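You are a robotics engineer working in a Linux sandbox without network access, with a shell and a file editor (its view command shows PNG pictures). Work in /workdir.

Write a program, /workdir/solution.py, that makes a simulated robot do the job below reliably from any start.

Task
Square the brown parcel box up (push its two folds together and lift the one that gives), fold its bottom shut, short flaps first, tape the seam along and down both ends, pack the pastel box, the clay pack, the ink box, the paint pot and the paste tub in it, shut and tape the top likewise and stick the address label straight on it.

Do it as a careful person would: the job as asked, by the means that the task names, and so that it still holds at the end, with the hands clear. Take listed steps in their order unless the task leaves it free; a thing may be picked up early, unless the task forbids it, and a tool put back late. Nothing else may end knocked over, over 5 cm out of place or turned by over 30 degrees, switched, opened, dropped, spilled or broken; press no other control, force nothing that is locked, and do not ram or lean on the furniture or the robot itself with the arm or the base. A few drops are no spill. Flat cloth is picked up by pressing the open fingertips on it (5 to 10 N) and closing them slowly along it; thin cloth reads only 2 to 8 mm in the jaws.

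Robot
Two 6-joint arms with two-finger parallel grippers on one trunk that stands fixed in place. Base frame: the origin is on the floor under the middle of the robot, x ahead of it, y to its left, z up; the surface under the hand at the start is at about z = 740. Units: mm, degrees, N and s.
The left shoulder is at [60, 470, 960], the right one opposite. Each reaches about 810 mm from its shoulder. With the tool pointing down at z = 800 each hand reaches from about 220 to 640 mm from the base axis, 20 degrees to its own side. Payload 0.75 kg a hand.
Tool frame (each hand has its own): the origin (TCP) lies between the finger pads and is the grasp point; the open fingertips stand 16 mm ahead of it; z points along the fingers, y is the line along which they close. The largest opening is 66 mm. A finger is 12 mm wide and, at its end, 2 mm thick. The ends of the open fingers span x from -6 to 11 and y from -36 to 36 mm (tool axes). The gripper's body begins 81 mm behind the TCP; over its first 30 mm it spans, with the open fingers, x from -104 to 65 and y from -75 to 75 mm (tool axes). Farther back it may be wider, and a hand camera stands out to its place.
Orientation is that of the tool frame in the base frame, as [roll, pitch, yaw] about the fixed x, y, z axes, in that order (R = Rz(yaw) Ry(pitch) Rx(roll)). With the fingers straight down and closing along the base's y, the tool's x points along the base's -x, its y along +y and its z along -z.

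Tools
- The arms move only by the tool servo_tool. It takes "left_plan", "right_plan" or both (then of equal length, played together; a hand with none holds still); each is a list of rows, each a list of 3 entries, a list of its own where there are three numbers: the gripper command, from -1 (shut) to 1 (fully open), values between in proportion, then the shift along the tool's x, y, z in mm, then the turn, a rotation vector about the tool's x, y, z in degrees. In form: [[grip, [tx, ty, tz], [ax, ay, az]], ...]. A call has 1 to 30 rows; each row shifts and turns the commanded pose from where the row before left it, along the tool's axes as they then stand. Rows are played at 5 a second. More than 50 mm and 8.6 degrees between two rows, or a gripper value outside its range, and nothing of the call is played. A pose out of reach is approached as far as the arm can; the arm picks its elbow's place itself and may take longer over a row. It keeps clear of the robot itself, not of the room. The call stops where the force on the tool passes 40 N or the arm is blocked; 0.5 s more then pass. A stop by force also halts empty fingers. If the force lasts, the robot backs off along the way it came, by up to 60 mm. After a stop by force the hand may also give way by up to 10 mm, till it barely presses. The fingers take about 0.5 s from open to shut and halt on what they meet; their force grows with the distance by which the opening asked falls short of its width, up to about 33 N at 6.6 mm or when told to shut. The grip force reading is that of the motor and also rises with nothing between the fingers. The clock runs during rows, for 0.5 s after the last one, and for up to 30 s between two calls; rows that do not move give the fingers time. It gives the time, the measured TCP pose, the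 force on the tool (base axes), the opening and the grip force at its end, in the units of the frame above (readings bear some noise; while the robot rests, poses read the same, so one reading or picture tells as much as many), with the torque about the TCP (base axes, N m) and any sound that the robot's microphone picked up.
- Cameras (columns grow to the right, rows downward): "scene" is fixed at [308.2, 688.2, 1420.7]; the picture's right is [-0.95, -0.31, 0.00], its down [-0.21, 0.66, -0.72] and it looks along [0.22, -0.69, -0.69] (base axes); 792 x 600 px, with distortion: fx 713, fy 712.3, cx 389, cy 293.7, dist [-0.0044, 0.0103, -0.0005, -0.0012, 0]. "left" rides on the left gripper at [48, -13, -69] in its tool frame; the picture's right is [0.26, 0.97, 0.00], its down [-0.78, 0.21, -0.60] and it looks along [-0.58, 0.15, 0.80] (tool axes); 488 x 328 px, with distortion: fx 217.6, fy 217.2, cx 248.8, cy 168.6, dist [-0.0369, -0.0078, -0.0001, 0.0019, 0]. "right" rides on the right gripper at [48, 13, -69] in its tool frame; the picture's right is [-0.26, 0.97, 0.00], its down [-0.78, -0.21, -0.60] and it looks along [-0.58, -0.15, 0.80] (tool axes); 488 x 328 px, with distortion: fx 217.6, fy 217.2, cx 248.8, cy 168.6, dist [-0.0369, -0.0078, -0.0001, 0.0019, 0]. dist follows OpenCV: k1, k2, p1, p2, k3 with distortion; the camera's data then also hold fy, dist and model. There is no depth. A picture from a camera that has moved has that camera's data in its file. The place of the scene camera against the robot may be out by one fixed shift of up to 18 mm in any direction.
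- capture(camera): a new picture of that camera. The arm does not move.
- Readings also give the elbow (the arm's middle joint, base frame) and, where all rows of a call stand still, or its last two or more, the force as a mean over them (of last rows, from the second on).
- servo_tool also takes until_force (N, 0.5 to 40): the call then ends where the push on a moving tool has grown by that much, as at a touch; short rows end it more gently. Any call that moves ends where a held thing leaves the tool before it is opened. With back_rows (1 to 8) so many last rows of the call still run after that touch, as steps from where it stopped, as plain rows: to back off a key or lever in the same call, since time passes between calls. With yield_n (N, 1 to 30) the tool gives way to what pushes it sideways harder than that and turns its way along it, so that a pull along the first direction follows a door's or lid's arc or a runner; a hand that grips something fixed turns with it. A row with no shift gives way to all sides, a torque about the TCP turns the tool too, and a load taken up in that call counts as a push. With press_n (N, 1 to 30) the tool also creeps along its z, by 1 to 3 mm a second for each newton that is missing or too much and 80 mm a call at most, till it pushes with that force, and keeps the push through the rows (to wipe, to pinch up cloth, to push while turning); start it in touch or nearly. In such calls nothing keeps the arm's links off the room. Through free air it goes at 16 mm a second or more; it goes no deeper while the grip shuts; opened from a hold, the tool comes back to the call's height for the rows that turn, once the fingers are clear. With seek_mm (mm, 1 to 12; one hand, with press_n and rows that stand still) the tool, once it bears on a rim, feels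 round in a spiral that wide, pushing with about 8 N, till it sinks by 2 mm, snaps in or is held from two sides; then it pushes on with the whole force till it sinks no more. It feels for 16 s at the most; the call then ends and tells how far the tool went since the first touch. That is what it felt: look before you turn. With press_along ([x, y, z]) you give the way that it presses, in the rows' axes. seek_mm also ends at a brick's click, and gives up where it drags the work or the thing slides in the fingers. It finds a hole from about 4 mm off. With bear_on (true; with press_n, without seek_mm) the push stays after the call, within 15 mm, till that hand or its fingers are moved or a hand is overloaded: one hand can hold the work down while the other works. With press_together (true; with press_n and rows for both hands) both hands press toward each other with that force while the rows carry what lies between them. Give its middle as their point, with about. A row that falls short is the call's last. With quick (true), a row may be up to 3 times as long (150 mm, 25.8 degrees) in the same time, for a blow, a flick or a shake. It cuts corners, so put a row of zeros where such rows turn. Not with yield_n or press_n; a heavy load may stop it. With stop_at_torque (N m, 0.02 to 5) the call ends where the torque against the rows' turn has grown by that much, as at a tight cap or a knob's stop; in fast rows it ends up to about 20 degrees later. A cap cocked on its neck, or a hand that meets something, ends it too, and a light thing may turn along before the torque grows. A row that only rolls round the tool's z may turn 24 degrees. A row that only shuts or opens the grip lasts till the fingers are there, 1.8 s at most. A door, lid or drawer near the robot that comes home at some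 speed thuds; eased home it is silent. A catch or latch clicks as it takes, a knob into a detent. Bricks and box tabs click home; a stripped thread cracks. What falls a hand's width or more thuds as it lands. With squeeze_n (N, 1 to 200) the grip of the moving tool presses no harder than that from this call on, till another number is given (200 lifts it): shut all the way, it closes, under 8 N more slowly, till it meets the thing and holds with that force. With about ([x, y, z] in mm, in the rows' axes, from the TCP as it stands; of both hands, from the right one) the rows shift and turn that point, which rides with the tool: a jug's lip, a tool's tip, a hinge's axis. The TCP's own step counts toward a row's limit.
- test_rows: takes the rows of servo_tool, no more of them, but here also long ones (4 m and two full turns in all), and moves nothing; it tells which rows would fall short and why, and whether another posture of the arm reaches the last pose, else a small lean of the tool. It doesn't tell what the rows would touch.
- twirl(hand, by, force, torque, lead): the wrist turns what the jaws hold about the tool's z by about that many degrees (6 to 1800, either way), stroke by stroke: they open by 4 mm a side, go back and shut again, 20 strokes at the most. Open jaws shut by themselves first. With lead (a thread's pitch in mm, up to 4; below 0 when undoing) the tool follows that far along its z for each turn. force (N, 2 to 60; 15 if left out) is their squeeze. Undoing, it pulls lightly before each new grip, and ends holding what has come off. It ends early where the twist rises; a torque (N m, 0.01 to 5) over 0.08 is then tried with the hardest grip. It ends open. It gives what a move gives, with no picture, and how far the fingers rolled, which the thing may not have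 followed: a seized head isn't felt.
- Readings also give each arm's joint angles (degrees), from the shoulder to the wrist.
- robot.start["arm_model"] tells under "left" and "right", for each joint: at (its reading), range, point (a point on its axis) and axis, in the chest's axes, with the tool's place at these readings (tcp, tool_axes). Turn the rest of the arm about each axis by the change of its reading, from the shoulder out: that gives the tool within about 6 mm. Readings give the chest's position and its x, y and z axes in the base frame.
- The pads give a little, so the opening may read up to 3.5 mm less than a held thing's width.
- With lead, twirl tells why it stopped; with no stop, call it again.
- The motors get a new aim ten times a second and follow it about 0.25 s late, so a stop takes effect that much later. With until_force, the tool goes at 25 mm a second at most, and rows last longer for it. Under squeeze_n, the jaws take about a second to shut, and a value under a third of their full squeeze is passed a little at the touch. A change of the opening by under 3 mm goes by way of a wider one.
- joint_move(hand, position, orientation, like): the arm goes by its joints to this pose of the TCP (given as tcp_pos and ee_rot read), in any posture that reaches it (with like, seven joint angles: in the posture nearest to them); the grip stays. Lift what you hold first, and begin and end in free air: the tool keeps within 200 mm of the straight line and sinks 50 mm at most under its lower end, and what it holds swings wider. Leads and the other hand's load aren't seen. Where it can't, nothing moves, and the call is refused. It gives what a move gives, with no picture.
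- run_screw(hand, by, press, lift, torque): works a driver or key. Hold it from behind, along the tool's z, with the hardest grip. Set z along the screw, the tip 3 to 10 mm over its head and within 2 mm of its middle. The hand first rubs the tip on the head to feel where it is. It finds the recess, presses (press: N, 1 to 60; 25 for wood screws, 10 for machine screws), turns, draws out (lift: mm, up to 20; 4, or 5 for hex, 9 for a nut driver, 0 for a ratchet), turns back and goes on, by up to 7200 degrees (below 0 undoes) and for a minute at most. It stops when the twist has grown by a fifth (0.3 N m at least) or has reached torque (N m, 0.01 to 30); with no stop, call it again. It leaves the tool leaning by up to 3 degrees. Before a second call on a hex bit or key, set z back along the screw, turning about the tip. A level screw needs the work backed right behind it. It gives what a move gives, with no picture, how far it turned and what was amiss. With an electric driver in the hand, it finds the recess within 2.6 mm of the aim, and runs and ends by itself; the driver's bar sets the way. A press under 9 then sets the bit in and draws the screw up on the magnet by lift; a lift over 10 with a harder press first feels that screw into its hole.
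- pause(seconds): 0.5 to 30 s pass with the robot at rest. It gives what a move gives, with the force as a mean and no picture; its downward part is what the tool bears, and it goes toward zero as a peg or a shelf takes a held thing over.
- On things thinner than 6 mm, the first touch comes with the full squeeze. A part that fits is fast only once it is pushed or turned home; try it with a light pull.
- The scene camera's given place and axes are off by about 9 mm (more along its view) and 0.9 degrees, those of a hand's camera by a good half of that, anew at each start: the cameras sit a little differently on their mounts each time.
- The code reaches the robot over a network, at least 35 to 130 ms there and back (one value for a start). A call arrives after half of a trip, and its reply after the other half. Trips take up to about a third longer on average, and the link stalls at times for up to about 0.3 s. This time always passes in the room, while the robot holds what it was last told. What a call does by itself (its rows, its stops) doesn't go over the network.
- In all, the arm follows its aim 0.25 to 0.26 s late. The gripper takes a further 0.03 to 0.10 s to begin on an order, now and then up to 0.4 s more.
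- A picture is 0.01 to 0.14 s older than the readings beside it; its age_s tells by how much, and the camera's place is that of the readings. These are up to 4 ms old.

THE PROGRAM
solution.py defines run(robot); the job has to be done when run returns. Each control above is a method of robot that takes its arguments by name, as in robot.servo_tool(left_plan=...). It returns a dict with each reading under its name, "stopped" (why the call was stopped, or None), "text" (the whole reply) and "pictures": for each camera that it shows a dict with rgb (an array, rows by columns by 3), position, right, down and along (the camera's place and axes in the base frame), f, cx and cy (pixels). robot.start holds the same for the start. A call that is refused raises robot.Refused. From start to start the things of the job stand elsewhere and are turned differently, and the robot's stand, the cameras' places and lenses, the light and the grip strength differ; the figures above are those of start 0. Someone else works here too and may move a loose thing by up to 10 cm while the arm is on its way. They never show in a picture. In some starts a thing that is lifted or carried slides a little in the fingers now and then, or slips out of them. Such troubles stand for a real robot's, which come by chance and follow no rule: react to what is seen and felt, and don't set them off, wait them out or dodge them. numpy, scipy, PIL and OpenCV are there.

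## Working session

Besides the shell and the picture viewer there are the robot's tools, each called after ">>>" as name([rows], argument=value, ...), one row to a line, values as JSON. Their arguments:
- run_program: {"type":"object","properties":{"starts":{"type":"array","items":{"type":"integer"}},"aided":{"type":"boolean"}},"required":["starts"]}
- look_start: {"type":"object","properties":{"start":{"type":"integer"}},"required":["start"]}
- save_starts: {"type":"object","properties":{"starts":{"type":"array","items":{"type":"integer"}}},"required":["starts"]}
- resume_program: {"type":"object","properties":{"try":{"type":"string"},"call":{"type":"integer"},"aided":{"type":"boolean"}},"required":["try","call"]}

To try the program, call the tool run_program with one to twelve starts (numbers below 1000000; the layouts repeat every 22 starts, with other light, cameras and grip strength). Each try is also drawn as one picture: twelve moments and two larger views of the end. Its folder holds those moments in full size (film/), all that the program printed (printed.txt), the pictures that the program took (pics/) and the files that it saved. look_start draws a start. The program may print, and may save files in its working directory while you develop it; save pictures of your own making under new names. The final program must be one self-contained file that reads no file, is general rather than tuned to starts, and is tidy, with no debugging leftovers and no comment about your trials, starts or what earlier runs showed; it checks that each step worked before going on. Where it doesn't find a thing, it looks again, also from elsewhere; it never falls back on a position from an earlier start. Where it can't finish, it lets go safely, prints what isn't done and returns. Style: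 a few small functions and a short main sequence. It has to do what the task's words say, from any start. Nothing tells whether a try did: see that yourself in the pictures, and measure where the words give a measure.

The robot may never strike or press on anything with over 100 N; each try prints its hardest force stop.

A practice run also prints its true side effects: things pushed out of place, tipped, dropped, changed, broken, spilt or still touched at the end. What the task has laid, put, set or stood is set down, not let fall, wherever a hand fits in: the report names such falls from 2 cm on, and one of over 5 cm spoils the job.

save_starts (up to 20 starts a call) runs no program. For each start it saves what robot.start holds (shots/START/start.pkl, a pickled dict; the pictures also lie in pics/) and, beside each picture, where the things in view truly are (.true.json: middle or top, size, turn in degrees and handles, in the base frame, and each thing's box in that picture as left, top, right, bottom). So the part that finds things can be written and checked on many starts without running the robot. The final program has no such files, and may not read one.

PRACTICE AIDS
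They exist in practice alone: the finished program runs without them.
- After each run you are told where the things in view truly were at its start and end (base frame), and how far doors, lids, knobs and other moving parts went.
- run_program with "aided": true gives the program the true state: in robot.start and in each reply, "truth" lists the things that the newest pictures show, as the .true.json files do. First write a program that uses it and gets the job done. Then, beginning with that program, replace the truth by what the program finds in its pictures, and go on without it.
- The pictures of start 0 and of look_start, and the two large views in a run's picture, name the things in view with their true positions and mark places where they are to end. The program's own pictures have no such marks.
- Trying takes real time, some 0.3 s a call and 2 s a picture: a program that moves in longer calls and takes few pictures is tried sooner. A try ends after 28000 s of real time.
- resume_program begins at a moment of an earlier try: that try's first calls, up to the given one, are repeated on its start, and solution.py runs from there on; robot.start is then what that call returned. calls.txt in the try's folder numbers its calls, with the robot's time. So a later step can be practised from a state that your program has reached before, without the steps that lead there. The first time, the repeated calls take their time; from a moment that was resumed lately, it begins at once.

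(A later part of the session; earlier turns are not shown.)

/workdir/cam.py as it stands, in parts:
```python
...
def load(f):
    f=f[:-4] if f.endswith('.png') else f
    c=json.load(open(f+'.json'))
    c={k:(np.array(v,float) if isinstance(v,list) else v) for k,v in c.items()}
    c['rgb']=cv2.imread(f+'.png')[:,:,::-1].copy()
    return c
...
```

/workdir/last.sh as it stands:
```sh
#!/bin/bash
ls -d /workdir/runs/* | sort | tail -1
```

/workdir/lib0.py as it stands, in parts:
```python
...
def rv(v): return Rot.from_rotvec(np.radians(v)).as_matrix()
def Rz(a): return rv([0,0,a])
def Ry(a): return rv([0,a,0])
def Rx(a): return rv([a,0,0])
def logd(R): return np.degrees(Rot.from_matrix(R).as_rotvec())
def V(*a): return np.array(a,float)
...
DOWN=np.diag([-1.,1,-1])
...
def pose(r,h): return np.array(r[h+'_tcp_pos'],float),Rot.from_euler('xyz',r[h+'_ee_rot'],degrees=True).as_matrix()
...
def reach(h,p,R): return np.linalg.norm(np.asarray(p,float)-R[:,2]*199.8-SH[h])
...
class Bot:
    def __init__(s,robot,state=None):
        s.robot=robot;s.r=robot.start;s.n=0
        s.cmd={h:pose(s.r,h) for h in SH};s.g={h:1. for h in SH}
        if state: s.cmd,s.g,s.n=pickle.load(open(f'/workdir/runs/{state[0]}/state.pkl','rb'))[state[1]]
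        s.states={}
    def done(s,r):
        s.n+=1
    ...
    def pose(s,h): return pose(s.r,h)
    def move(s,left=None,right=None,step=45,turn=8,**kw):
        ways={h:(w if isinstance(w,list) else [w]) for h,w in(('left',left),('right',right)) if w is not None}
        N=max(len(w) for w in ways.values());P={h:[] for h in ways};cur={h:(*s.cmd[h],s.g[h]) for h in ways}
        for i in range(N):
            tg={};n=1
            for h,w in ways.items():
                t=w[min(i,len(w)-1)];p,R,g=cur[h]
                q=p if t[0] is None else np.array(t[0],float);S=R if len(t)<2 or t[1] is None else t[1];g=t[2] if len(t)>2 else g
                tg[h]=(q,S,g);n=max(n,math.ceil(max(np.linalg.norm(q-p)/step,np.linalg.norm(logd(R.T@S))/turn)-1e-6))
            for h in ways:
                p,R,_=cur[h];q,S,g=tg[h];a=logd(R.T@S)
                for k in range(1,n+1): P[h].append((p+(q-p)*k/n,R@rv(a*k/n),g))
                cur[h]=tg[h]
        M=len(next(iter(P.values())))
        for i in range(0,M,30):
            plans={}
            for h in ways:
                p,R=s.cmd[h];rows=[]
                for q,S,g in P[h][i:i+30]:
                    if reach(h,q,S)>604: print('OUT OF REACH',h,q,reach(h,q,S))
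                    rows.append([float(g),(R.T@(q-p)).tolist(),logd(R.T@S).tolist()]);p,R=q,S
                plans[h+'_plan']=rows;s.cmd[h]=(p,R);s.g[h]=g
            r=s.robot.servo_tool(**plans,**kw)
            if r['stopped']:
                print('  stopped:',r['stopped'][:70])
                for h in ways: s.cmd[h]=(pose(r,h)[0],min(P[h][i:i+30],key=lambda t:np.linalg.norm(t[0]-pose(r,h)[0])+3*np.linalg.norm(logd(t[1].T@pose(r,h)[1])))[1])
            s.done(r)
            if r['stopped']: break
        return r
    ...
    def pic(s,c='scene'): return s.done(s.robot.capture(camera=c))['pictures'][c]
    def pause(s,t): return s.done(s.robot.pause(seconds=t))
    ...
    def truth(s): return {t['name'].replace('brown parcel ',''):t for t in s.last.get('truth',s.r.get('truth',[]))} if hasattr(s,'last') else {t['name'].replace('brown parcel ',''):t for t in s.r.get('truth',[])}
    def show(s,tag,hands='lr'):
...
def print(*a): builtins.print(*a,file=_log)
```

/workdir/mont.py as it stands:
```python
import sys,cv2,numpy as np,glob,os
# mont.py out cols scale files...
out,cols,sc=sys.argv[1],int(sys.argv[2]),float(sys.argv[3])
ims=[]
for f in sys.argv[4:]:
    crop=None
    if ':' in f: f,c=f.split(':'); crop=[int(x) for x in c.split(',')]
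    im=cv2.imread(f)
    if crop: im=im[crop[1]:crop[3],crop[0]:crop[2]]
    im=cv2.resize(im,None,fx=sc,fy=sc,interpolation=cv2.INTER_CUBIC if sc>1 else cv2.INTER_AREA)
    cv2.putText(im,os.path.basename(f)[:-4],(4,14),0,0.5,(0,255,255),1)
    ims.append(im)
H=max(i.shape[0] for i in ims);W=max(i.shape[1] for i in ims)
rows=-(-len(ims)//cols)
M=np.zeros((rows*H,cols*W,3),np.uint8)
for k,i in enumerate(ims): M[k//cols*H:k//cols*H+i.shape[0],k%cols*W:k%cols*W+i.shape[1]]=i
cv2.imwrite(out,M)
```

```bash
cd /workdir; cat $(./last.sh)/log.txt
```

```text
#5 above t11 l:[434 142 803] e[-1  4  3] F[-4  3  1] w20 r:[ 463 -286  792] e[-2 -1 -8] F[ 5  2 -2] w20 | box[442, 9, 742] y-85 t0 bw178 lb0 lt0 lw2 rb0 rt0 rw2
  stopped: stopped in row 2 (left hand): the force on the tool changed by as much
#6 l touch t14 l:[436 141 756] e[0 0 0] F[-2  1  4] w19 r:[ 463 -287  792] e[-2 -1 -8] F[ 3  2 -1] w20 | box[442, 9, 742] y-85 t0 bw178 lb0 lt0 lw2 rb0 rt0 rw2
  stopped: stopped in row 2 (right hand): the force on the tool changed by as muc
#7 r touch t17 l:[437 141 756] e[0 0 0] F[ 0 -1 -1] w20 r:[ 464 -286  757] e[0 0 0] F[2 0 1] w20 | box[442, 9, 742] y-85 t0 bw178 lb0 lt0 lw2 rb0 rt0 rw2
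#8 in6 t19 l:[437 127 759] e[1 2 4] F[-5  5  1] w20 r:[ 461 -268  760] e[-2 -2  1] F[-4 -1  1] w20 | box[442, 9, 742] y-85 t0 bw178 lb0 lt0 lw2 rb0 rt0 rw2
    [-179.8, 3.8, 94.1] [179.2, 4.4, -86.4]
#9 in-5 t20 l:[441 122 758] e[4 8 2] F[-6  9  4] w20 r:[ 463 -264  760] e[ 0 -8  1] F[-6 -6  3] w20 | box[443, 8, 742] y-85 t0 bw178 lb0 lt0 lw2 rb0 rt0 rw2
    [-179.7, 3.2, 94.2] [179.0, 4.0, -86.6]
#10 in-15 t21 l:[447 121 758] e[10 17  2] F[-8 14  7] w20 r:[ 467 -265  760] e[  5 -19   1] F[ -6 -11   4] w20 | box[449, 7, 742] y-85 t0 bw178 lb0 lt0 lw2 rb0 rt0 rw2
    [-179.6, 2.5, 94.6] [179.0, 3.6, -87.0]
#11 in-25 t22 l:[454 120 758] e[16 26  2] F[-10  19   9] w20 r:[ 471 -266  760] e[ 10 -30   1] F[ -7 -15   7] w20 | box[455, 6, 742] y-86 t0 bw178 lb0 lt0 lw2 rb0 rt0 rw2
    [-179.5, 1.9, 95.0] [178.9, 3.1, -87.5]
#12 in-35 t23 l:[461 119 758] e[22 35  2] F[-11  24  11] w20 r:[ 474 -266  760] e[ 14 -41   1] F[ -7 -20   7] w20 | box[460, 6, 742] y-86 t0 bw178 lb0 lt0 lw2 rb0 rt0 rw2
    [-179.5, 1.4, 95.5] [178.7, 2.6, -87.8]
#13 in-45 t24 l:[469 119 758] e[29 45  2] F[-11  26  12] w20 r:[ 478 -267  760] e[ 18 -51   1] F[ -8 -23   9] w20 | box[467, 5, 742] y-87 t0 bw178 lb0 lt0 lw2 rb0 rt0 rw2
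    [-179.6, 0.9, 96.0] [178.7, 2.2, -88.4]
#14 in-55 t25 l:[477 118 758] e[37 54  2] F[-12  32  15] w20 r:[ 481 -267  760] e[ 22 -62   1] F[ -8 -28  10] w20 | box[474, 4, 742] y-88 t0 bw178 lb0 lt0 lw2 rb0 rt0 rw2
    [-179.8, 0.4, 96.5] [178.6, 1.6, -88.9]
  stopped: stopped in row 2 (left hand): the force on the tool passed its limit a
#15 in-65 t26 l:[487 118 758] e[0 0 0] F[ 5 -4  4] w20 r:[ 485 -269  759] e[0 0 0] F[ 3  2 -2] w20 | box[483, 4, 742] y-89 t0 bw178 lb0 lt0 lw2 rb0 rt0 rw2
    [179.9, 0.2, 97.1] [178.6, 1.2, -89.8]
```

```bash
cd /workdir; cat > solution.py <<'E'
import sys,time; sys.path.insert(0,'/workdir')
from lib0 import *
def run(robot):
    b=Bot(robot,('008_start33',13))
    p,R=b.cmd['right']
    for dz in (8,14,20,28,36,50,70):
        b.move(right=(p+V(0,0,dz),R),step=4); b.show(f'up{dz}')
    b.pic('right');b.pic('left');b.pic()
E
```

```text
(no output)
```

>>> resume_program(try="008_start33", call=13, aided=true)

```text
start 33: the program ran to its end; ended at 33 s after 10 calls; force stops 0; side effects: pc carton is still touched; pc carton left is still touched; pc carton back is still touched; picture: runs/009_start33/film.png
truly, at the start (base frame, mm): brown parcel box middle [465.0, -25.0, 742.0], turned -90.0 degrees; pastel box middle [524.0, 411.0, 757.0], turned 19.0 degrees; brown parcel box inside top [425.0, -25.0, 823.0], turned -90.0 degrees; clay pack middle [508.0, 320.0, 760.0], turned 19.0 degrees; ink box middle [529.0, 243.0, 773.0], turned 19.0 degrees; paint pot middle [607.0, 355.0, 769.0], turned 109.0 degrees; paste tub middle [619.0, 274.0, 764.0], turned 109.0 degrees; address label middle [679.0, -180.0, 815.0], turned -90.0 degrees; goods tray middle [550.0, 335.0, 745.0], turned 19.0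 degrees; brown parcel box front bottom flap middle [379.0, -25.0, 742.0], turned to 0.0 degrees (shut 90.0, open 0.0); brown parcel box left bottom flap middle [383.0, 5.0, 748.0], turned to 0.0 degrees (shut 90.0, open 0.0); brown parcel box back bottom flap middle [379.0, -185.0, 751.0], turned to 0.0 degrees (shut 90.0, open 0.0); brown parcel box right bottom flap middle [383.0, -215.0, 745.0], turned to -0.0 degrees (shut 90.0, open 0.0); brown parcel box left wall middle [465.0, 5.0, 748.0], turned to 2.0 degrees (shut 90.0, open 0.0); brown parcel box back wall middle [465.0, -185.0, 751.0], turned to 178.0 degrees (shut 90.0, open 0.0); brown parcel box right wall middle [465.0, -215.0, 745.0], turned to 2.0 degrees (shut 90.0, open 0.0)
truly, at the end (base frame, mm): brown parcel box middle [470.0, 4.0, 758.0], turned -88.0 degrees; pastel box middle [524.0, 411.0, 757.0], turned 19.0 degrees; brown parcel box inside top [430.0, 14.0, 839.0], turned -88.0 degrees; clay pack middle [508.0, 320.0, 760.0], turned 19.0 degrees; ink box middle [529.0, 243.0, 773.0], turned 19.0 degrees; paint pot middle [607.0, 355.0, 769.0], turned 109.0 degrees; paste tub middle [619.0, 274.0, 764.0], turned 109.0 degrees; address label middle [679.0, -180.0, 815.0], turned -90.0 degrees; brown parcel box left wall middle [469.0, 35.0, 760.0], turned to 2.0 degrees (shut 90.0, open 0.0); brown parcel box right wall middle [476.0, -184.0, 788.0], turned to 2.0 degrees (shut 90.0, open 0.0); brown parcel box left top flap middle [551.0, 37.0, 760.0], turned to 0.0 degrees (shut 90.0, open 0.0); brown parcel box back wall middle [475.0, -153.0, 790.0], turned to 178.0 degrees (shut 90.0, open 0.0); brown parcel box right bottom flap middle [394.0, -187.0, 788.0], turned to 0.1 degrees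 (shut 90.0, open 0.0); brown parcel box left bottom flap middle [386.0, 32.0, 760.0], turned to 0.0 degrees (shut 90.0, open 0.0); brown parcel box right top flap middle [559.0, -181.0, 788.0], turned to 0.0 degrees (shut 90.0, open 0.0); red tape gun middle [496.0, -390.0, 769.0], turned 0.0 degrees
truly, parts that move: brown parcel box front bottom flap turns from 90 (shut) to 0 (open) degrees: 0 at the start, 0 to 0 on the way, 0 at the end; brown parcel box left bottom flap turns from 90 (shut) to 0 (open) degrees: 0 at the start, 0 to 0 on the way, 0 at the end; brown parcel box back bottom flap turns from 90 (shut) to 0 (open) degrees: 0 at the start, 0 to 0 on the way, 0 at the end; brown parcel box right bottom flap turns from 90 (shut) to 0 (open) degrees: -0 at the start, -0 to 0.1 on the way, 0.1 at the end; brown parcel box left wall turns from 90 (shut) to 0 (open) degrees: 2 at the start, 2 to 2 on the way, 2 at the end; brown parcel box back wall turns from 90 (shut) to 0 (open) degrees: 178 at the start, 178 to 178 on the way, 178 at the end; brown parcel box right wall turns from 90 (shut) to 0 (open) degrees: 2 at the start, 2 to 2 on the way, 2 at the end; brown parcel box back top flap turns from 90 (shut) to 0 (open) degrees: 0 at the start, 0 to 0 on the way, 0 at the end
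```

```bash
cd /workdir; L=$(./last.sh); cat $L/log.txt; python3 mont.py v/a.png 2 1.5 $(ls $L/pics/*right.png|tail -1) $(ls $L/pics/*left.png|tail -1)
```

```text
#14 up8 t25 l:[470 119 758] e[31 45  2] F[-10  25  11] w20 r:[ 477 -267  760] e[ 17 -52  -7] F[ -2 -20  -1] w20 | box[469, 4, 742] y-88 t0 bw178 lb0 lt0 lw2 rb0 rt0 rw2
#15 up14 t26 l:[470 118 758] e[31 45  2] F[-8 23 11] w20 r:[ 476 -268  761] e[ 16 -52 -12] F[ -1 -18  -2] w20 | box[469, 4, 742] y-88 t0 bw178 lb0 lt0 lw2 rb0 rt0 rw2
#16 up20 t27 l:[471 118 758] e[31 44  2] F[-6 22 10] w20 r:[ 474 -268  762] e[ 14 -53 -17] F[  1 -16  -4] w20 | box[468, 4, 742] y-88 t0 bw178 lb0 lt0 lw2 rb0 rt0 rw2
#17 up28 t28 l:[471 118 758] e[31 44  2] F[-7 22 10] w20 r:[ 474 -268  771] e[ 14 -52 -16] F[  1 -16  -3] w20 | box[468, 3, 745] y-88 t2 bw178 lb0 lt0 lw2 rb0 rt0 rw2
#18 up36 t30 l:[471 118 758] e[32 44  2] F[-6 22 10] w20 r:[ 474 -268  778] e[ 14 -52 -16] F[  1 -17  -3] w20 | box[469, 3, 747] y-88 t3 bw178 lb0 lt0 lw2 rb0 rt0 rw2
#19 up50 t31 l:[471 118 758] e[32 44  2] F[-6 21  9] w20 r:[ 475 -266  794] e[ 15 -50 -15] F[  2 -17  -2] w20 | box[469, 3, 751] y-88 t5 bw178 lb0 lt0 lw2 rb0 rt0 rw2
#20 up70 t33 l:[472 118 758] e[32 44  2] F[-5 19  9] w20 r:[ 475 -263  815] e[ 16 -48 -14] F[  0 -15  -1] w20 | box[469, 4, 758] y-88 t8 bw178 lb0 lt0 lw2 rb0 rt0 rw2
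```

View /workdir/v/a.png

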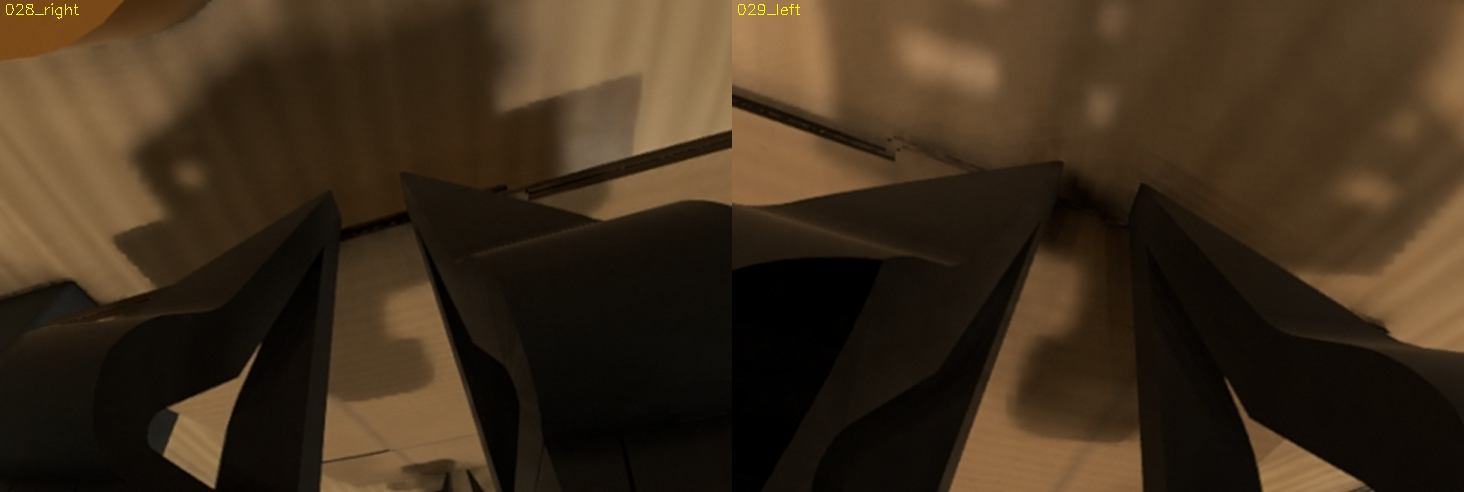

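```bash
cd /workdir; cat > solution.py <<'E'
import sys,time; sys.path.insert(0,'/workdir')
from lib0 import *
def run(robot):
    b=Bot(robot,('008_start33',7))
    zl=756;zr=757
    for ll,lr in ((0,15),(12,15),(0,25),(-10,15),(12,5)):
        print('lean',ll,lr)
        t=b.truth()['box'];c=V(*t['centre'][:2],0);yaw=t['yaw']+90;u=Rz(yaw)@V(0,1,0)
        L=lambda d,z:c+u*(110+d)+V(0,0,z)
        Rr=lambda d,z:c-u*(270+d)+V(0,0,z)
        RL=Rz(yaw)@Rx(ll)@Rz(-90)@DOWN; RR=Rz(yaw)@Rx(lr)@Rz(90)@DOWN
        b.move(left=(L(18,zl+2),RL),right=(Rr(20,zr+3),RR),step=8)
        b.move(left=(L(-45,zl-3)+V(-30,0,0),RL),right=(Rr(-55,zr)+V(-22,0,0),RR),step=8); b.show('sq')
        p,R=b.cmd['right']
        for dz in (22,40):
            b.move(right=(p+V(0,0,dz),R),step=4); b.show(f'up{dz}')
            print('   ',b.truth().get('box left wall',{}).get('now'),b.r['left_ee_rot'],b.r['right_ee_rot'])
        if b.truth()['box left wall']['now']>8: break
        b.move(right=(p,R),step=8)
        b.move(left=(L(18,zl+2),RL),right=(Rr(20,zr+3),RR),step=12)
    b.pic('right');b.pic('left');b.pic()
E
```

```text
(no output)
```

>>> resume_program(try="008_start33", call=7, aided=true)

```text
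start 33: the program ran to its end; ended at 69 s after 33 calls; force stops 4, the hardest at 40 N; side effects: pc gun is still touched; picture: runs/010_start33/film.png
truly, at the start (base frame, mm): brown parcel box middle [465.0, -25.0, 742.0], turned -90.0 degrees; pastel box middle [524.0, 411.0, 757.0], turned 19.0 degrees; brown parcel box inside top [425.0, -25.0, 823.0], turned -90.0 degrees; clay pack middle [508.0, 320.0, 760.0], turned 19.0 degrees; ink box middle [529.0, 243.0, 773.0], turned 19.0 degrees; paint pot middle [607.0, 355.0, 769.0], turned 109.0 degrees; paste tub middle [619.0, 274.0, 764.0], turned 109.0 degrees; address label middle [679.0, -180.0, 815.0], turned -90.0 degrees; goods tray middle [550.0, 335.0, 745.0], turned 19.0 degrees; brown parcel box front bottom flap middle [379.0, -25.0, 742.0], turned to 0.0 degrees (shut 90.0, open 0.0); brown parcel box left bottom flap middle [383.0, 5.0, 748.0], turned to 0.0 degrees (shut 90.0, open 0.0); brown parcel box back bottom flap middle [379.0, -185.0, 751.0], turned to 0.0 degrees (shut 90.0, open 0.0); brown parcel box right bottom flap middle [383.0, -215.0, 745.0], turned to -0.0 degrees (shut 90.0, open 0.0); brown parcel box left wall middle [465.0, 5.0, 748.0], turned to 2.0 degrees (shut 90.0, open 0.0); brown parcel box back wall middle [465.0, -185.0, 751.0], turned to 178.0 degrees (shut 90.0, open 0.0); brown parcel box right wall middle [465.0, -215.0, 745.0], turned to 2.0 degrees (shut 90.0, open 0.0)
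truly, at the end (base frame, mm): brown parcel box middle [486.0, 12.0, 742.0], turned -89.0 degrees; pastel box middle [524.0, 415.0, 757.0], turned 19.0 degrees; brown parcel box inside top [446.0, 12.0, 823.0], turned -89.0 degrees; clay pack middle [507.0, 325.0, 760.0], turned 19.0 degrees; ink box middle [528.0, 248.0, 773.0], turned 19.0 degrees; paste tub middle [618.0, 278.0, 764.0], turned 109.0 degrees; address label middle [679.0, -180.0, 815.0], turned -90.0 degrees; red tape gun middle [501.0, -427.0, 769.0], turned 2.0 degrees; goods tray middle [550.0, 339.0, 745.0], turned 19.0 degrees; brown parcel box left wall middle [486.0, 43.0, 748.0], turned to 2.0 degrees (shut 90.0, open 0.0); brown parcel box right wall middle [488.0, -178.0, 745.0], turned to 2.0 degrees (shut 90.0, open 0.0); brown parcel box left top flap middle [568.0, 43.0, 748.0], turned to 0.0 degrees (shut 90.0, open 0.0); brown parcel box right bottom flap middle [405.0, -178.0, 745.0], turned to 0.2 degrees (shut 90.0, open 0.0); brown parcel box left bottom flap middle [403.0, 42.0, 748.0], turned to 0.0 degrees (shut 90.0, open 0.0); brown parcel box right top flap middle [570.0, -177.0, 745.0], turned to 0.0 degrees (shut 90.0, open 0.0); brown parcel box back wall middle [487.0, -147.0, 751.0], turned to 178.0 degrees (shut 90.0, open 0.0)
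truly, parts that move: brown parcel box front bottom flap turns from 90 (shut) to 0 (open) degrees: 0 at the start, 0 to 0.1 on the way, 0.1 at the end; brown parcel box left bottom flap turns from 90 (shut) to 0 (open) degrees: 0 at the start, 0 to 0 on the way, 0 at the end; brown parcel box back bottom flap turns from 90 (shut) to 0 (open) degrees: 0 at the start, 0 to 0 on the way, 0 at the end; brown parcel box right bottom flap turns from 90 (shut) to 0 (open) degrees: -0 at the start, -0 to 0.2 on the way, 0.2 at the end; brown parcel box left wall turns from 90 (shut) to 0 (open) degrees: 2 at the start, 2 to 2 on the way, 2 at the end; brown parcel box back wall turns from 90 (shut) to 0 (open) degrees: 178 at the start, 178 to 178 on the way, 178 at the end; brown parcel box right wall turns from 90 (shut) to 0 (open) degrees: 2 at the start, 2 to 2 on the way, 2 at the end; brown parcel box back top flap turns from 90 (shut) to 0 (open) degrees: 0 at the start, 0 to 0 on the way, 0 at the end
```

```bash
cd /workdir; L=$(./last.sh); cat $L/log.txt
```

```text
lean 0 15
  stopped: stopped in row 11 (left hand): the force on the tool passed its limit 
#9 sq t21 l:[437 122 758] e[0 0 0] F[ 3 -3  5] w24 r:[ 463 -266  759] e[0 0 0] F[2 0 1] w20 | box[448, 9, 742] y-86 t0 bw178 lb0 lt0 lw2 rb0 rt0 rw2
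#10 up22 t23 l:[436 122 758] e[-1  0  0] F[ 2 -1  0] w21 r:[ 460 -266  771] e[ -3  -1 -10] F[ 2  0 -3] w20 | box[448, 9, 742] y-86 t0 bw178 lb0 lt0 lw2 rb0 rt0 rw2
    2.0 [-179.6, -3.6, 96.1] [178.0, 14.2, -89.1]
#11 up40 t24 l:[436 122 758] e[-1  0  0] F[ 1  0 -1] w21 r:[ 459 -267  788] e[ -4  -1 -11] F[ 0  0 -2] w20 | box[448, 9, 742] y-86 t0 bw178 lb0 lt0 lw2 rb0 rt0 rw2
    2.0 [-179.5, -3.6, 96.1] [177.6, 14.0, -89.1]
lean 12 15
  stopped: stopped in row 10 (left hand): the force on the tool passed its limit 
#15 sq t32 l:[442 120 759] e[0 0 0] F[ 5 -5  3] w24 r:[ 471 -266  760] e[0 0 0] F[ 3  0 -1] w20 | box[457, 10, 742] y-86 t0 bw178 lb0 lt0 lw2 rb0 rt0 rw2
#16 up22 t34 l:[442 119 759] e[-1  0  0] F[-3  3  0] w21 r:[ 468 -267  773] e[-4 -1 -9] F[ 2  0 -4] w20 | box[457, 10, 742] y-86 t0 bw178 lb0 lt0 lw2 rb0 rt0 rw2
    2.0 [-178.5, -18.9, 95.9] [178.6, 12.6, -93.3]
#17 up40 t35 l:[442 119 759] e[0 0 0] F[-2  2  0] w21 r:[ 467 -267  789] e[ -5  -1 -10] F[ 0  0 -3] w20 | box[457, 10, 742] y-86 t0 bw178 fb0 lb0 lt0 lw2 rb0 rw2
    2.0 [-178.5, -18.8, 95.9] [178.3, 12.5, -93.5]
lean 0 25
  stopped: stopped in row 10 (left hand): the force on the tool passed its limit 
#21 sq t43 l:[453 125 758] e[0 0 0] F[ 3 -3  0] w21 r:[ 487 -267  762] e[0 0 0] F[ 3 -1  0] w20 | box[467, 13, 742] y-87 t0 bw178 lb0 lt0 lw2 rb0 rt0 rw2
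#22 up22 t44 l:[453 125 758] e[0 0 0] F[ 3 -3  0] w21 r:[ 484 -266  777] e[-3  1 -7] F[ 4  1 -3] w20 | box[467, 13, 742] y-87 t0 bw178 lb0 lt0 lw2 rb0 rt0 rw2
    2.0 [-178.3, -9.7, 97.1] [-179.4, 21.9, -97.1]
#23 up40 t46 l:[453 125 758] e[0 0 0] F[ 2 -2 -1] w21 r:[ 482 -266  793] e[-5  1 -9] F[ 3  2 -4] w20 | box[467, 13, 742] y-87 t0 bw178 lb0 lt0 lw2 rb0 rt0 rw2
    2.0 [-178.3, -9.7, 97.1] [-179.7, 21.8, -97.1]
lean -10 15
  stopped: stopped in row 10 (left hand): the force on the tool passed its limit 
#27 sq t53 l:[467 129 758] e[0 0 0] F[ 2 -3  5] w20 r:[ 491 -261  761] e[0 0 0] F[4 1 1] w20 | box[481, 17, 742] y-86 t0 bw178 lb0 lt0 lw2 rb0 rt0 rw2
#28 up22 t55 l:[467 129 758] e[0 0 0] F[ 2 -1  2] w21 r:[ 487 -260  774] e[-4  1 -9] F[ 2  2 -3] w20 | box[481, 17, 742] y-86 t0 bw178 lb0 lt0 lw2 rb0 rt0 rw2
    2.0 [-177.9, -2.0, 96.9] [-178.5, 10.4, -101.7]
#29 up40 t57 l:[467 130 758] e[0 0 0] F[ 2 -2  3] w21 r:[ 485 -259  791] e[ -6   3 -10] F[ 0  0 -3] w20 | box[481, 17, 742] y-86 t0 bw178 lb0 lt0 lw2 rb0 rt0 rw2
    2.0 [-178.0, -2.0, 96.9] [-178.8, 10.2, -101.8]
lean 12 5
#33 sq t62 l:[481 141 763] e[26 64 10] F[-7  6  2] w21 r:[ 484 -270  762] e[ 16 -67   5] F[-4 -1  2] w20 | box[486, 12, 742] y-89 t0 bw178 lb0 lt0 lw2 rb0 rt0 rw2
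#34 up22 t63 l:[481 141 762] e[27 64 10] F[-2  3  0] w21 r:[ 479 -271  771] e[ 11 -68  -8] F[ 0  0 -3] w20 | box[486, 12, 742] y-89 t0 bw178 lb0 lt0 lw2 rb0 rt0 rw2
    2.0 [-177.7, -23.2, 95.2] [-178.9, 0.3, -102.6]
#35 up40 t65 l:[481 141 762] e[27 64  9] F[-2  2  0] w21 r:[ 479 -269  790] e[ 11 -66  -7] F[ 1  1 -2] w20 | box[486, 12, 742] y-89 t0 bw178 lb0 lt0 lw2 rb0 rt0 rw2
    2.0 [-177.7, -23.2, 95.2] [-178.8, 0.3, -102.6]
```

```bash
cd /workdir; sed -i "s/r\['stopped'\]\[:70\]/r['stopped'] if 'as much as was asked' not in r['stopped'] else 'touch'/" lib0.py
cat > solution.py <<'E'
import sys,time; sys.path.insert(0,'/workdir')
from lib0 import *
def run(robot):
    b=Bot(robot,('008_start33',7))
    zl=756;zr=757
    for ll,lr in ((0,15),(12,15),(0,25),(-10,15),(12,5)):
        print('lean',ll,lr)
        t=b.truth()['box'];c=V(*t['centre'][:2],0);yaw=t['yaw']+90;u=Rz(yaw)@V(0,1,0)
        L=lambda d,z:c+u*(110+d)+V(0,0,z)
        Rr=lambda d,z:c-u*(270+d)+V(0,0,z)
        RL=Rz(yaw)@Rx(ll)@Rz(-90)@DOWN; RR=Rz(yaw)@Rx(lr)@Rz(90)@DOWN
        b.move(left=(L(18,zl+2),RL),right=(Rr(20,zr+3),RR),step=8)
        b.move(left=(L(-34,zl-1)+V(-26,0,0),RL),right=(Rr(-45,zr)+V(-18,0,0),RR),step=8); b.show('sq')
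        if b.r['stopped']: break
        p,R=b.cmd['right']
        for dz in (22,40):
            b.move(right=(p+V(0,0,dz),R),step=4); b.show(f'up{dz}')
            print('   ',b.truth().get('box left wall',{}).get('now'),b.r['left_ee_rot'],b.r['right_ee_rot'])
        if b.truth()['box left wall']['now']>8: break
        b.move(right=(p+V(0,0,5),R),step=8)
        b.move(left=(L(18,zl+2),RL),right=(Rr(20,zr+3),RR),step=12)
    b.pic('right');b.pic('left');b.pic()
E
```

```text
(no output)
```

>>> resume_program(try="008_start33", call=7, aided=true)

```text
start 33: the program ran to its end; ended at 71 s after 33 calls; force stops 0; side effects: none; picture: runs/011_start33/film.png
truly, at the start (base frame, mm): brown parcel box middle [465.0, -25.0, 742.0], turned -90.0 degrees; pastel box middle [524.0, 411.0, 757.0], turned 19.0 degrees; brown parcel box inside top [425.0, -25.0, 823.0], turned -90.0 degrees; clay pack middle [508.0, 320.0, 760.0], turned 19.0 degrees; ink box middle [529.0, 243.0, 773.0], turned 19.0 degrees; paint pot middle [607.0, 355.0, 769.0], turned 109.0 degrees; paste tub middle [619.0, 274.0, 764.0], turned 109.0 degrees; address label middle [679.0, -180.0, 815.0], turned -90.0 degrees; goods tray middle [550.0, 335.0, 745.0], turned 19.0 degrees; brown parcel box front bottom flap middle [379.0, -25.0, 742.0], turned to 0.0 degrees (shut 90.0, open 0.0); brown parcel box left bottom flap middle [383.0, 5.0, 748.0], turned to 0.0 degrees (shut 90.0, open 0.0); brown parcel box back bottom flap middle [379.0, -185.0, 751.0], turned to 0.0 degrees (shut 90.0, open 0.0); brown parcel box right bottom flap middle [383.0, -215.0, 745.0], turned to -0.0 degrees (shut 90.0, open 0.0); brown parcel box left wall middle [465.0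, 5.0, 748.0], turned to 2.0 degrees (shut 90.0, open 0.0); brown parcel box back wall middle [465.0, -185.0, 751.0], turned to 178.0 degrees (shut 90.0, open 0.0); brown parcel box right wall middle [465.0, -215.0, 745.0], turned to 2.0 degrees (shut 90.0, open 0.0)
truly, at the end (base frame, mm): brown parcel box middle [469.0, 23.0, 742.0], turned -88.0 degrees; pastel box middle [524.0, 411.0, 757.0], turned 19.0 degrees; brown parcel box inside top [430.0, 21.0, 823.0], turned -88.0 degrees; clay pack middle [508.0, 320.0, 760.0], turned 19.0 degrees; ink box middle [529.0, 243.0, 773.0], turned 19.0 degrees; paint pot middle [607.0, 355.0, 769.0], turned 109.0 degrees; paste tub middle [619.0, 274.0, 764.0], turned 109.0 degrees; address label middle [679.0, -180.0, 815.0], turned -90.0 degrees; brown parcel box left wall middle [468.0, 53.0, 748.0], turned to 2.0 degrees (shut 90.0, open 0.0); brown parcel box right wall middle [477.0, -167.0, 745.0], turned to 2.0 degrees (shut 90.0, open 0.0); brown parcel box left bottom flap middle [386.0, 50.0, 748.0], turned to 0.0 degrees (shut 90.0, open 0.0); brown parcel box right bottom flap middle [394.0, -170.0, 745.0], turned to 0.1 degrees (shut 90.0, open 0.0); brown parcel box back wall middle [475.0, -137.0, 751.0], turned to 178.0 degrees (shut 90.0, open 0.0); brown parcel box right top flap middle [559.0, -164.0, 745.0], turned to 0.0 degrees (shut 90.0, open 0.0); brown parcel box left top flap middle [551.0, 56.0, 748.0], turned to 0.0 degrees (shut 90.0, open 0.0); red tape gun middle [496.0, -390.0, 769.0], turned 0.0 degrees
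truly, parts that move: brown parcel box front bottom flap turns from 90 (shut) to 0 (open) degrees: 0 at the start, 0 to 0.1 on the way, 0.1 at the end; brown parcel box left bottom flap turns from 90 (shut) to 0 (open) degrees: 0 at the start, 0 to 0 on the way, 0 at the end; brown parcel box back bottom flap turns from 90 (shut) to 0 (open) degrees: 0 at the start, 0 to 0 on the way, 0 at the end; brown parcel box right bottom flap turns from 90 (shut) to 0 (open) degrees: -0 at the start, -0 to 0.1 on the way, 0.1 at the end; brown parcel box left wall turns from 90 (shut) to 0 (open) degrees: 2 at the start, 2 to 2 on the way, 2 at the end; brown parcel box back wall turns from 90 (shut) to 0 (open) degrees: 178 at the start, 178 to 178 on the way, 178 at the end; brown parcel box right wall turns from 90 (shut) to 0 (open) degrees: 2 at the start, 2 to 2 on the way, 2 at the end; brown parcel box left top flap turns from 90 (shut) to 0 (open) degrees: 0 at the start, 0 to 0 on the way, 0 at the end
```

```bash
cd /workdir; L=$(./last.sh); cat $L/log.txt
```

```text
lean 0 15
#9 sq t20 l:[432 122 758] e[22 37  3] F[-13  25  16] w20 r:[ 464 -264  759] e[ 20 -49   2] F[ -2 -19   9] w20 | box[446, 10, 742] y-86 t0 bw178 lb0 lt0 lw2 rb0 rt0 rw2
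#10 up22 t22 l:[433 122 758] e[23 37  3] F[-7 22 13] w20 r:[ 459 -265  764] e[ 15 -49 -15] F[  2 -17  -3] w20 | box[446, 10, 743] y-87 t1 bw178 lb0 lt0 lw2 rb0 rt0 rw2
    2.0 [-179.6, -2.9, 96.8] [177.9, 13.3, -88.8]
#11 up40 t24 l:[433 122 758] e[24 37  3] F[-7 22 13] w20 r:[ 460 -263  783] e[ 16 -48 -14] F[  2 -16  -2] w20 | box[446, 10, 749] y-87 t4 bw178 lb0 lt0 lw2 rb0 rt0 rw2
    2.0 [-179.7, -2.9, 96.8] [177.8, 13.3, -89.0]
lean 12 15
#15 sq t31 l:[435 124 760] e[22 35  5] F[-13  26  16] w21 r:[ 460 -260  758] e[ 19 -48   1] F[ -7 -21  10] w20 | box[449, 15, 742] y-86 t0 bw178 fb0 lb0 lt0 lw2 rb0 rt0 rw2
#16 up22 t33 l:[436 123 760] e[24 34  4] F[-10  23  14] w20 r:[ 457 -260  764] e[ 15 -49 -15] F[  1 -17  -3] w20 | box[449, 14, 743] y-87 t1 bw178 fb0 lb0 lt0 lw2 rb0 rt0 rw2
    2.0 [-179.4, -15.2, 95.6] [177.6, 13.4, -90.0]
#17 up40 t34 l:[437 123 760] e[24 34  4] F[-7 21 13] w20 r:[ 457 -259  782] e[ 16 -48 -15] F[  2 -18  -3] w20 | box[450, 14, 748] y-87 t4 bw178 fb0 lb0 lt0 lw2 rb0 rt0 rw2
    2.0 [-179.5, -15.2, 95.8] [177.6, 13.3, -89.9]
lean 0 25
#21 sq t42 l:[443 134 757] e[24 42  2] F[-11  26  13] w21 r:[ 467 -258  761] e[ 24 -49   4] F[ -5 -21  17] w20 | box[454, 20, 742] y-88 t0 bw178 fb0 lb0 lt0 lw2 rb0 rt0 rw2
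#22 up22 t43 l:[444 133 757] e[25 41  2] F[-8 23 11] w20 r:[ 463 -258  765] e[ 20 -50 -14] F[  4 -16  -4] w20 | box[454, 20, 742] y-89 t0 bw178 fb0 lb0 lt0 lw2 rb0 rt0 rw2
    2.0 [-179.7, -2.9, 95.1] [178.5, 23.8, -92.2]
#23 up40 t45 l:[444 133 757] e[25 41  2] F[-6 23  9] w20 r:[ 461 -257  783] e[ 19 -49 -14] F[  3 -17  -4] w20 | box[455, 20, 748] y-89 t3 bw178 fb0 lb0 lt0 lw2 rb0 rt0 rw2
    2.0 [-179.7, -2.9, 95.1] [178.1, 23.7, -92.3]
lean -10 15
#27 sq t52 l:[451 137 757] e[23 40  2] F[-10  24  12] w20 r:[ 466 -253  759] e[ 20 -49   2] F[ -8 -21  12] w20 | box[464, 22, 742] y-88 t0 bb0 bw178 lb0 lt0 lw2 rb0 rt0 rw2
#28 up22 t54 l:[451 136 757] e[24 39  2] F[-7 22 11] w20 r:[ 461 -253  763] e[ 16 -49 -16] F[  3 -16  -4] w20 | box[463, 22, 743] y-88 t1 bb0 bw178 lb0 lt0 lw2 rb0 rt0 rw2
    2.0 [180.0, 7.8, 94.4] [178.0, 13.3, -91.8]
#29 up40 t56 l:[452 136 757] e[24 39  2] F[-6 21 12] w20 r:[ 460 -252  780] e[ 15 -48 -17] F[ -1 -16  -3] w20 | box[463, 21, 748] y-89 t3 bw178 fb0 lb0 lt0 lw2 rb0 rt0 rw2
    2.0 [180.0, 7.7, 94.4] [177.5, 13.2, -91.9]
lean 12 5
#33 sq t63 l:[454 132 759] e[21 35  4] F[-12  24  10] w20 r:[ 475 -250  758] e[ 19 -47   1] F[ -6 -20  10] w20 | box[468, 23, 742] y-87 t0 bw178 fb0 lb0 lt0 lw2 rb0 rt0 rw2
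#34 up22 t65 l:[455 132 759] e[22 34  4] F[-8 21  9] w20 r:[ 470 -251  761] e[ 13 -48 -18] F[  1 -15  -4] w20 | box[467, 22, 742] y-88 t0 bw178 fb0 lb0 lt0 lw2 rb0 rt0 rw2
    2.0 [-179.5, -14.8, 95.0] [177.0, 3.0, -90.8]
#35 up40 t66 l:[455 132 759] e[22 34  4] F[-6 20  9] w20 r:[ 471 -250  780] e[ 14 -47 -17] F[  2 -14  -3] w20 | box[468, 22, 748] y-88 t3 bw178 fb0 lb0 lt0 lw2 rb0 rt0 rw2
    2.0 [-179.6, -14.8, 95.2] [177.1, 2.9, -90.8]
```

```bash
cd /workdir; python3 - <<'E'
s=open('lib0.py').read()
s=s.replace("s.states={}\n","s.states={};s.hist=[]\n")
s=s.replace("        return r\n    def pose","        s.hist.append((s.n,dict(s.cmd),{k:v for k,v in r.items() if k!='pictures'}));pickle.dump(s.hist,open('hist.pkl','wb'))\n        return r\n    def pose")
open('lib0.py','w').write(s)
E
cat > solution.py <<'E'
import sys,time; sys.path.insert(0,'/workdir')
from lib0 import *
def run(robot):
    b=Bot(robot)
    rng=np.random.default_rng(0)
    for i in range(14):
        W={}
        for h,sg in(('left',1),('right',-1)):
            while 1:
                p=V(rng.uniform(350,560),sg*rng.uniform(130,400),rng.uniform(900,1050));R=Rx(-sg*rng.uniform(-10,50))@Ry(rng.uniform(-40,15))@Rz(rng.uniform(-60,60))@DOWN
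                if reach(h,p,R)<590: break
            W[h]=(p,R,-.4)
        b.move(**W); b.pause(1)
    RL=Rx(-10)@Rz(-90)@DOWN;RR=Rx(10)@Rz(90)@DOWN
    b.move(left=([465,30,850],RL),right=([465,-200,850],RR))
    b.move(left=([465,30,770],RL),right=([465,-110,773],RR))
    for d in([0,0,-12],[0,0,-25],[10,0,-25],[0,15,-25],[-10,-15,-25],[0,0,-35]):
        b.move(left=(V(465,30,770)+d,RL),right=(V(465,-110,773)+d,RR),step=8);b.pause(1);b.show(str(d))
    b.move(left=(V(465,30,770)+[0,0,-70],RL),step=8);b.show('over');b.pause(1);b.show('over');print(b.r['text'])
    b.move(right=(V(465,-110,820),RR));b.pause(1)
    b.move(right=(V(465,-110,740),RR),until_force=5);b.pause(1)
E
```

```text
(no output)
```

>>> run_program(starts=[33], aided=true)

```text
start 33: the program ran to its end; ended at 92 s after 48 calls; force stops 3, the hardest at 40 N; side effects: pc carton left is still touched; picture: runs/012_start33/film.png
truly, at the start (base frame, mm): brown parcel box middle [465.0, -25.0, 742.0], turned -90.0 degrees; pastel box middle [524.0, 411.0, 757.0], turned 19.0 degrees; brown parcel box inside top [425.0, -25.0, 823.0], turned -90.0 degrees; clay pack middle [508.0, 320.0, 760.0], turned 19.0 degrees; ink box middle [529.0, 243.0, 773.0], turned 19.0 degrees; paint pot middle [607.0, 355.0, 769.0], turned 109.0 degrees; paste tub middle [619.0, 274.0, 764.0], turned 109.0 degrees; address label middle [679.0, -180.0, 815.0], turned -90.0 degrees; goods tray middle [550.0, 335.0, 745.0], turned 19.0 degrees; brown parcel box front bottom flap middle [379.0, -25.0, 742.0], turned to 0.0 degrees (shut 90.0, open 0.0); brown parcel box left bottom flap middle [383.0, 5.0, 748.0], turned to 0.0 degrees (shut 90.0, open 0.0); brown parcel box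 back bottom flap middle [379.0, -185.0, 751.0], turned to 0.0 degrees (shut 90.0, open 0.0); brown parcel box right bottom flap middle [383.0, -215.0, 745.0], turned to -0.0 degrees (shut 90.0, open 0.0); brown parcel box left wall middle [465.0, 5.0, 748.0], turned to 2.0 degrees (shut 90.0, open 0.0); brown parcel box back wall middle [465.0, -185.0, 751.0], turned to 178.0 degrees (shut 90.0, open 0.0); brown parcel box right wall middle [465.0, -215.0, 745.0], turned to 2.0 degrees (shut 90.0, open 0.0)
truly, at the end (base frame, mm): brown parcel box middle [478.0, -33.0, 742.0], turned -92.0 degrees; pastel box middle [524.0, 411.0, 757.0], turned 19.0 degrees; clay pack middle [508.0, 320.0, 760.0], turned 19.0 degrees; ink box middle [529.0, 243.0, 773.0], turned 19.0 degrees; paint pot middle [607.0, 355.0, 769.0], turned 109.0 degrees; paste tub middle [619.0, 274.0, 764.0], turned 109.0 degrees; address label middle [679.0, -180.0, 815.0], turned -90.0 degrees; brown parcel box left wall middle [480.0, -3.0, 748.0], turned to 2.0 degrees (shut 90.0, open 0.0); brown parcel box left top flap middle [562.0, -6.0, 748.0], turned to -0.0 degrees (shut 90.0, open 0.0); brown parcel box back wall middle [472.0, -193.0, 751.0], turned to 178.0 degrees (shut 90.0, open 0.0); brown parcel box front top flap middle [565.0, -37.0, 742.0], turned to 0.2 degrees (shut 90.0, open 0.0); brown parcel box left bottom flap middle [397.0, 0.0, 748.0], turned to 0.0 degrees (shut 90.0, open 0.0); brown parcel box right wall middle [471.0, -223.0, 745.0], turned to 2.0 degrees (shut 90.0, open 0.0); brown parcel box back bottom flap middle [386.0, -189.0, 751.0], turned to 0.0 degrees (shut 90.0, open 0.0); brown parcel box front bottom flap middle [392.0, -30.0, 742.0], turned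 to 0.0 degrees (shut 90.0, open 0.0); brown parcel box back top flap middle [558.0, -196.0, 751.0], turned to 0.0 degrees (shut 90.0, open 0.0)
truly, parts that move: brown parcel box front bottom flap turns from 90 (shut) to 0 (open) degrees: 0 at the start, 0 to 0.1 on the way, 0 at the end; brown parcel box left bottom flap turns from 90 (shut) to 0 (open) degrees: 0 at the start, 0 to 0 on the way, 0 at the end; brown parcel box back bottom flap turns from 90 (shut) to 0 (open) degrees: 0 at the start, 0 to 0 on the way, 0 at the end; brown parcel box right bottom flap turns from 90 (shut) to 0 (open) degrees: -0 at the start, -0 to -0 on the way, -0 at the end; brown parcel box left wall turns from 90 (shut) to 0 (open) degrees: 2 at the start, 2 to 2 on the way, 2 at the end; brown parcel box back wall turns from 90 (shut) to 0 (open) degrees: 178 at the start, 178 to 178 on the way, 178 at the end; brown parcel box right wall turns from 90 (shut) to 0 (open) degrees: 2 at the start, 2 to 2 on the way, 2 at the end; brown parcel box left top flap turns from 90 (shut) to 0 (open) degrees: 0 at the start, 0 to 0 on the way, -0 at the end
```

```bash
cd /workdir; L=$(./last.sh); head -11 $L/log.txt | cut -c1-330; cat > fitk.py <<'E'
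import sys;from lib0 import *
import builtins;print=builtins.print
def jac(h,q):
    p,R=fk(h,q);J=np.zeros((6,6))
    for j in range(6):
        d=q.copy();d[j]+=.01;p2,R2=fk(h,d);J[:3,j]=(p2-p)/1000/np.radians(.01);J[3:,j]=logd(R2@R.T)/.01
    return J
H=pickle.load(open(sys.argv[1]+'/hist.pkl','rb'))
np.set_printoptions(precision=2)
for h in SH:
    D=[];T=[]
    for n,cmd,r in H:
        if h+'_mean force' not in r: continue
        q=ik(h,*pose(r,h));qc=ik(h,*cmd[h])
        tau=jac(h,q).T@np.r_[r[h+'_mean force'],r[h+'_wrist_torque']]
        D.append(q-qc);T.append(tau)
        if h=='right':print(n,q-qc,tau)
    D=np.array(D[:-3]);T=np.array(T[:-3])
    for j in range(6):
        A=np.c_[np.radians(D[:,j]),np.ones(len(D))];k=np.linalg.lstsq(A,T[:,j],rcond=None)[0];print(h,j,k,np.std(T[:,j]-A@k).round(3),np.std(T[:,j]).round(3))
E
python3 fitk.py $L
```

```text
#32 [0, 0, -12] t65 l:[488  46 769] e[22 16 11] F[-4 12 10] w20 r:[ 481 -135  770] e[ 16 -25   9] F[ -8 -16  14] w18 | box[466, -25, 745] y-90 t2 bt0 bw178 ft0 lb0 lt0 lw2 rt0 rw2
  stopped: stopped in row 2 (right hand): the force on the tool passed its limit at 40 N (the readings are from after the stop) (hand on the other arm); the commanded pose is now the measured one
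#34 [0, 0, -25] t68 l:[493  45 765] e[0 0 0] F[0 0 2] w20 r:[ 484 -133  771] e[2 0 0] F[2 2 3] w17 | box[469, -23, 742] y-90 t0 bb0 bt0 bw178 ft0 lt0 lw2 rt0 rw2
#36 [10, 0, -25] t72 l:[502  48 764] e[26 18 19] F[-4 12 16] w20 r:[ 500 -128  770] e[ 24 -18  22] F[-13 -19  26] w20 | box[478, -22, 742] y-89 t0 bt0 bw178 ft0 lb0 lt0 lw2 rt0 rw2
#38 [0, 15, -25] t75 l:[493  54 764] e[28  9 19] F[ 8  1 13] w18 r:[ 501 -121  770] e[ 36 -26  22] F[ -6 -16  25] w20 | box[475, -16, 742] y-86 t0 bt0 bw178 ft0 lb0 lt0 lw2 rt0 rw2
#40 [-10, -15, -25] t78 l:[493  43 764] e[38 28 19] F[-4 16 17] w19 r:[ 486 -131  771] e[31 -6 23] F[ 8 -2 17] w19 | box[469, -26, 742] y-90 t0 bt0 bw178 ft0 lb0 lt0 lw2 rt0 rw2
  stopped: stopped in row 3 (right hand): the force on the tool passed its limit at 40 N (the readings are from after the stop) (hand on the other arm); the commanded pose is now the measured one
#42 [0, 0, -35] t81 l:[494  44 765] e[0 0 0] F[-2  3  1] w20 r:[ 492 -130  771] e[-1  0  0] F[5 4 3] w21 | box[470, -26, 742] y-90 t0 bt0 bw178 ft0 lb0 lt-0 lw2 rt0 rw2
  stopped: stopped in row 9 (left hand): the force on the tool passed its limit at 40 N (the readings are from after the stop); the commanded pose is now the measured one
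#43 over t83 l:[504  35 765] e[0 0 0] F[-1 -1  5] w19 r:[ 496 -137  771] e[ 3 -8  0] F[-3 -2  3] w21 | box[478, -34, 742] y-92 t0 bt0 bw178 ft0 lb0 lt-0 lw2 rt0 rw2
#44 over t85 l:[504  35 766] e[0 0 0] F[0 0 2] w19 r:[ 496 -137  771] e[ 3 -8  0] F[-3 -2  1] w21 | box[478, -34, 742] y-92 t0 bt0 bw178 ft0 lb0 lt-0 lw2 rt0 rw2
left 0 [75.72  0.03] 0.454 1.622
left 1 [70.54 -0.45] 2.242 3.008
left 2 [-2.91 -0.2 ] 1.875 1.879
left 3 [12.03 -0.04] 0.297 0.32
left 4 [-2.15  0.34] 1.084 1.088
left 5 [ 1.55 -0.01] 0.072 0.08
2 [-0.24  0.17  1.03  0.82 -0.24 -0.92] [ 0.67  0.1   1.15 -0.39  0.73 -0.03]
4 [-0.49  1.24  0.53  0.55  0.72 -0.23] [-0.24  1.05  0.46 -0.34 -0.17 -0.01]
6 [-0.46  0.78  0.71  1.19 -0.62 -0.92] [-0.11  0.14 -1.13  0.09 -0.97  0.01]
8 [-0.78  0.69  0.14  0.65 -0.25 -1.01] [-0.17  0.06 -1.24 -0.07 -0.99 -0.02]
10 [-0.22 -0.73 -0.09  0.77  0.76 -0.5 ] [ 0.13 -0.83 -0.78 -0.02 -0.17 -0.06]
12 [-0.42  0.49  0.71  1.37 -0.04 -0.76] [ 0.14  0.73  1.04 -0.07  0.22  0.01]
14 [-0.51  0.8  -0.01  0.52  0.9  -0.26] [-0.58  0.27 -1.09  0.13 -0.57 -0.07]
16 [-0.25 -0.    0.75  1.04  0.2  -0.43] [ 0.36  0.26  0.98 -0.19  0.31 -0.01]
18 [-0.46 -0.42  0.24  0.65 -0.01 -0.63] [-0.16  0.21  1.3   0.06  0.6   0.  ]
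20 [-0.24  0.55 -0.03  0.45  0.33  0.09] [-0.01  0.02 -1.29  0.01 -0.72 -0.01]
22 [-0.03  0.15  0.01  1.05  0.29  0.13] [ 0.45  0.46  1.64 -0.02  1.06  0.02]
24 [ 0.21  1.1  -0.12  0.79  0.51 -0.04] [-0.54  0.39 -1.06  0.16 -0.68 -0.03]
26 [-0.91  0.79  0.54  1.72  0.32 -1.2 ] [-0.18  0.65  0.02 -0.05 -0.22 -0.01]
28 [-0.1   0.01  0.77  0.56 -0.05 -0.36] [ 1.01 -0.01  1.19 -0.21  1.04  0.01]
32 [-3.19 -1.39  0.75  0.07  1.17  0.55] [-4.04 -4.64  1.69 -0.79  2.82  0.19]
34 [-0.01 -0.24  0.52 -0.05 -1.13  4.21] [-0.24 -1.79 -1.47  0.05 -0.4   0.02]
36 [-2.9  -2.15 -0.3  -0.45  0.48  2.57] [ -3.52 -10.44   0.09  -0.52   3.6   -0.22]
38 [-4.02 -1.81 -1.11 -1.33  0.51  3.22] [ -4.48 -10.18  -1.22  -1.21   2.86  -0.11]
40 [-2.21 -1.51 -1.81 -1.04 -0.94  4.32] [-3.28 -9.9  -7.07 -0.53 -1.9  -0.05]
42 [ 0.23 -2.54  5.53  0.29 -6.93  5.08] [-0.45 -2.88 -3.03  0.29 -1.25  0.04]
44 [-0.61 -2.61  5.59  0.1  -6.66  4.57] [-0.21 -0.22  0.75 -0.11  0.53 -0.01]
46 [-0.04 -1.32  5.16 -0.55 -7.14  5.32] [-0.07  0.3  -1.48  0.07 -1.27  0.01]
48 [ 0.41 -2.85  5.96 -0.5  -7.94  5.68] [-0.1  -0.12 -0.06  0.04 -0.09  0.03]
right 0 [72.6   0.32] 0.534 1.594
right 1 [156.89  -1.26] 2.234 3.749
right 2 [ 8.97 -0.56] 1.959 1.97
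right 3 [18.21 -0.33] 0.265 0.353
right 4 [18.97  0.33] 1.298 1.408
right 5 [-0.31 -0.01] 0.072 0.072
```

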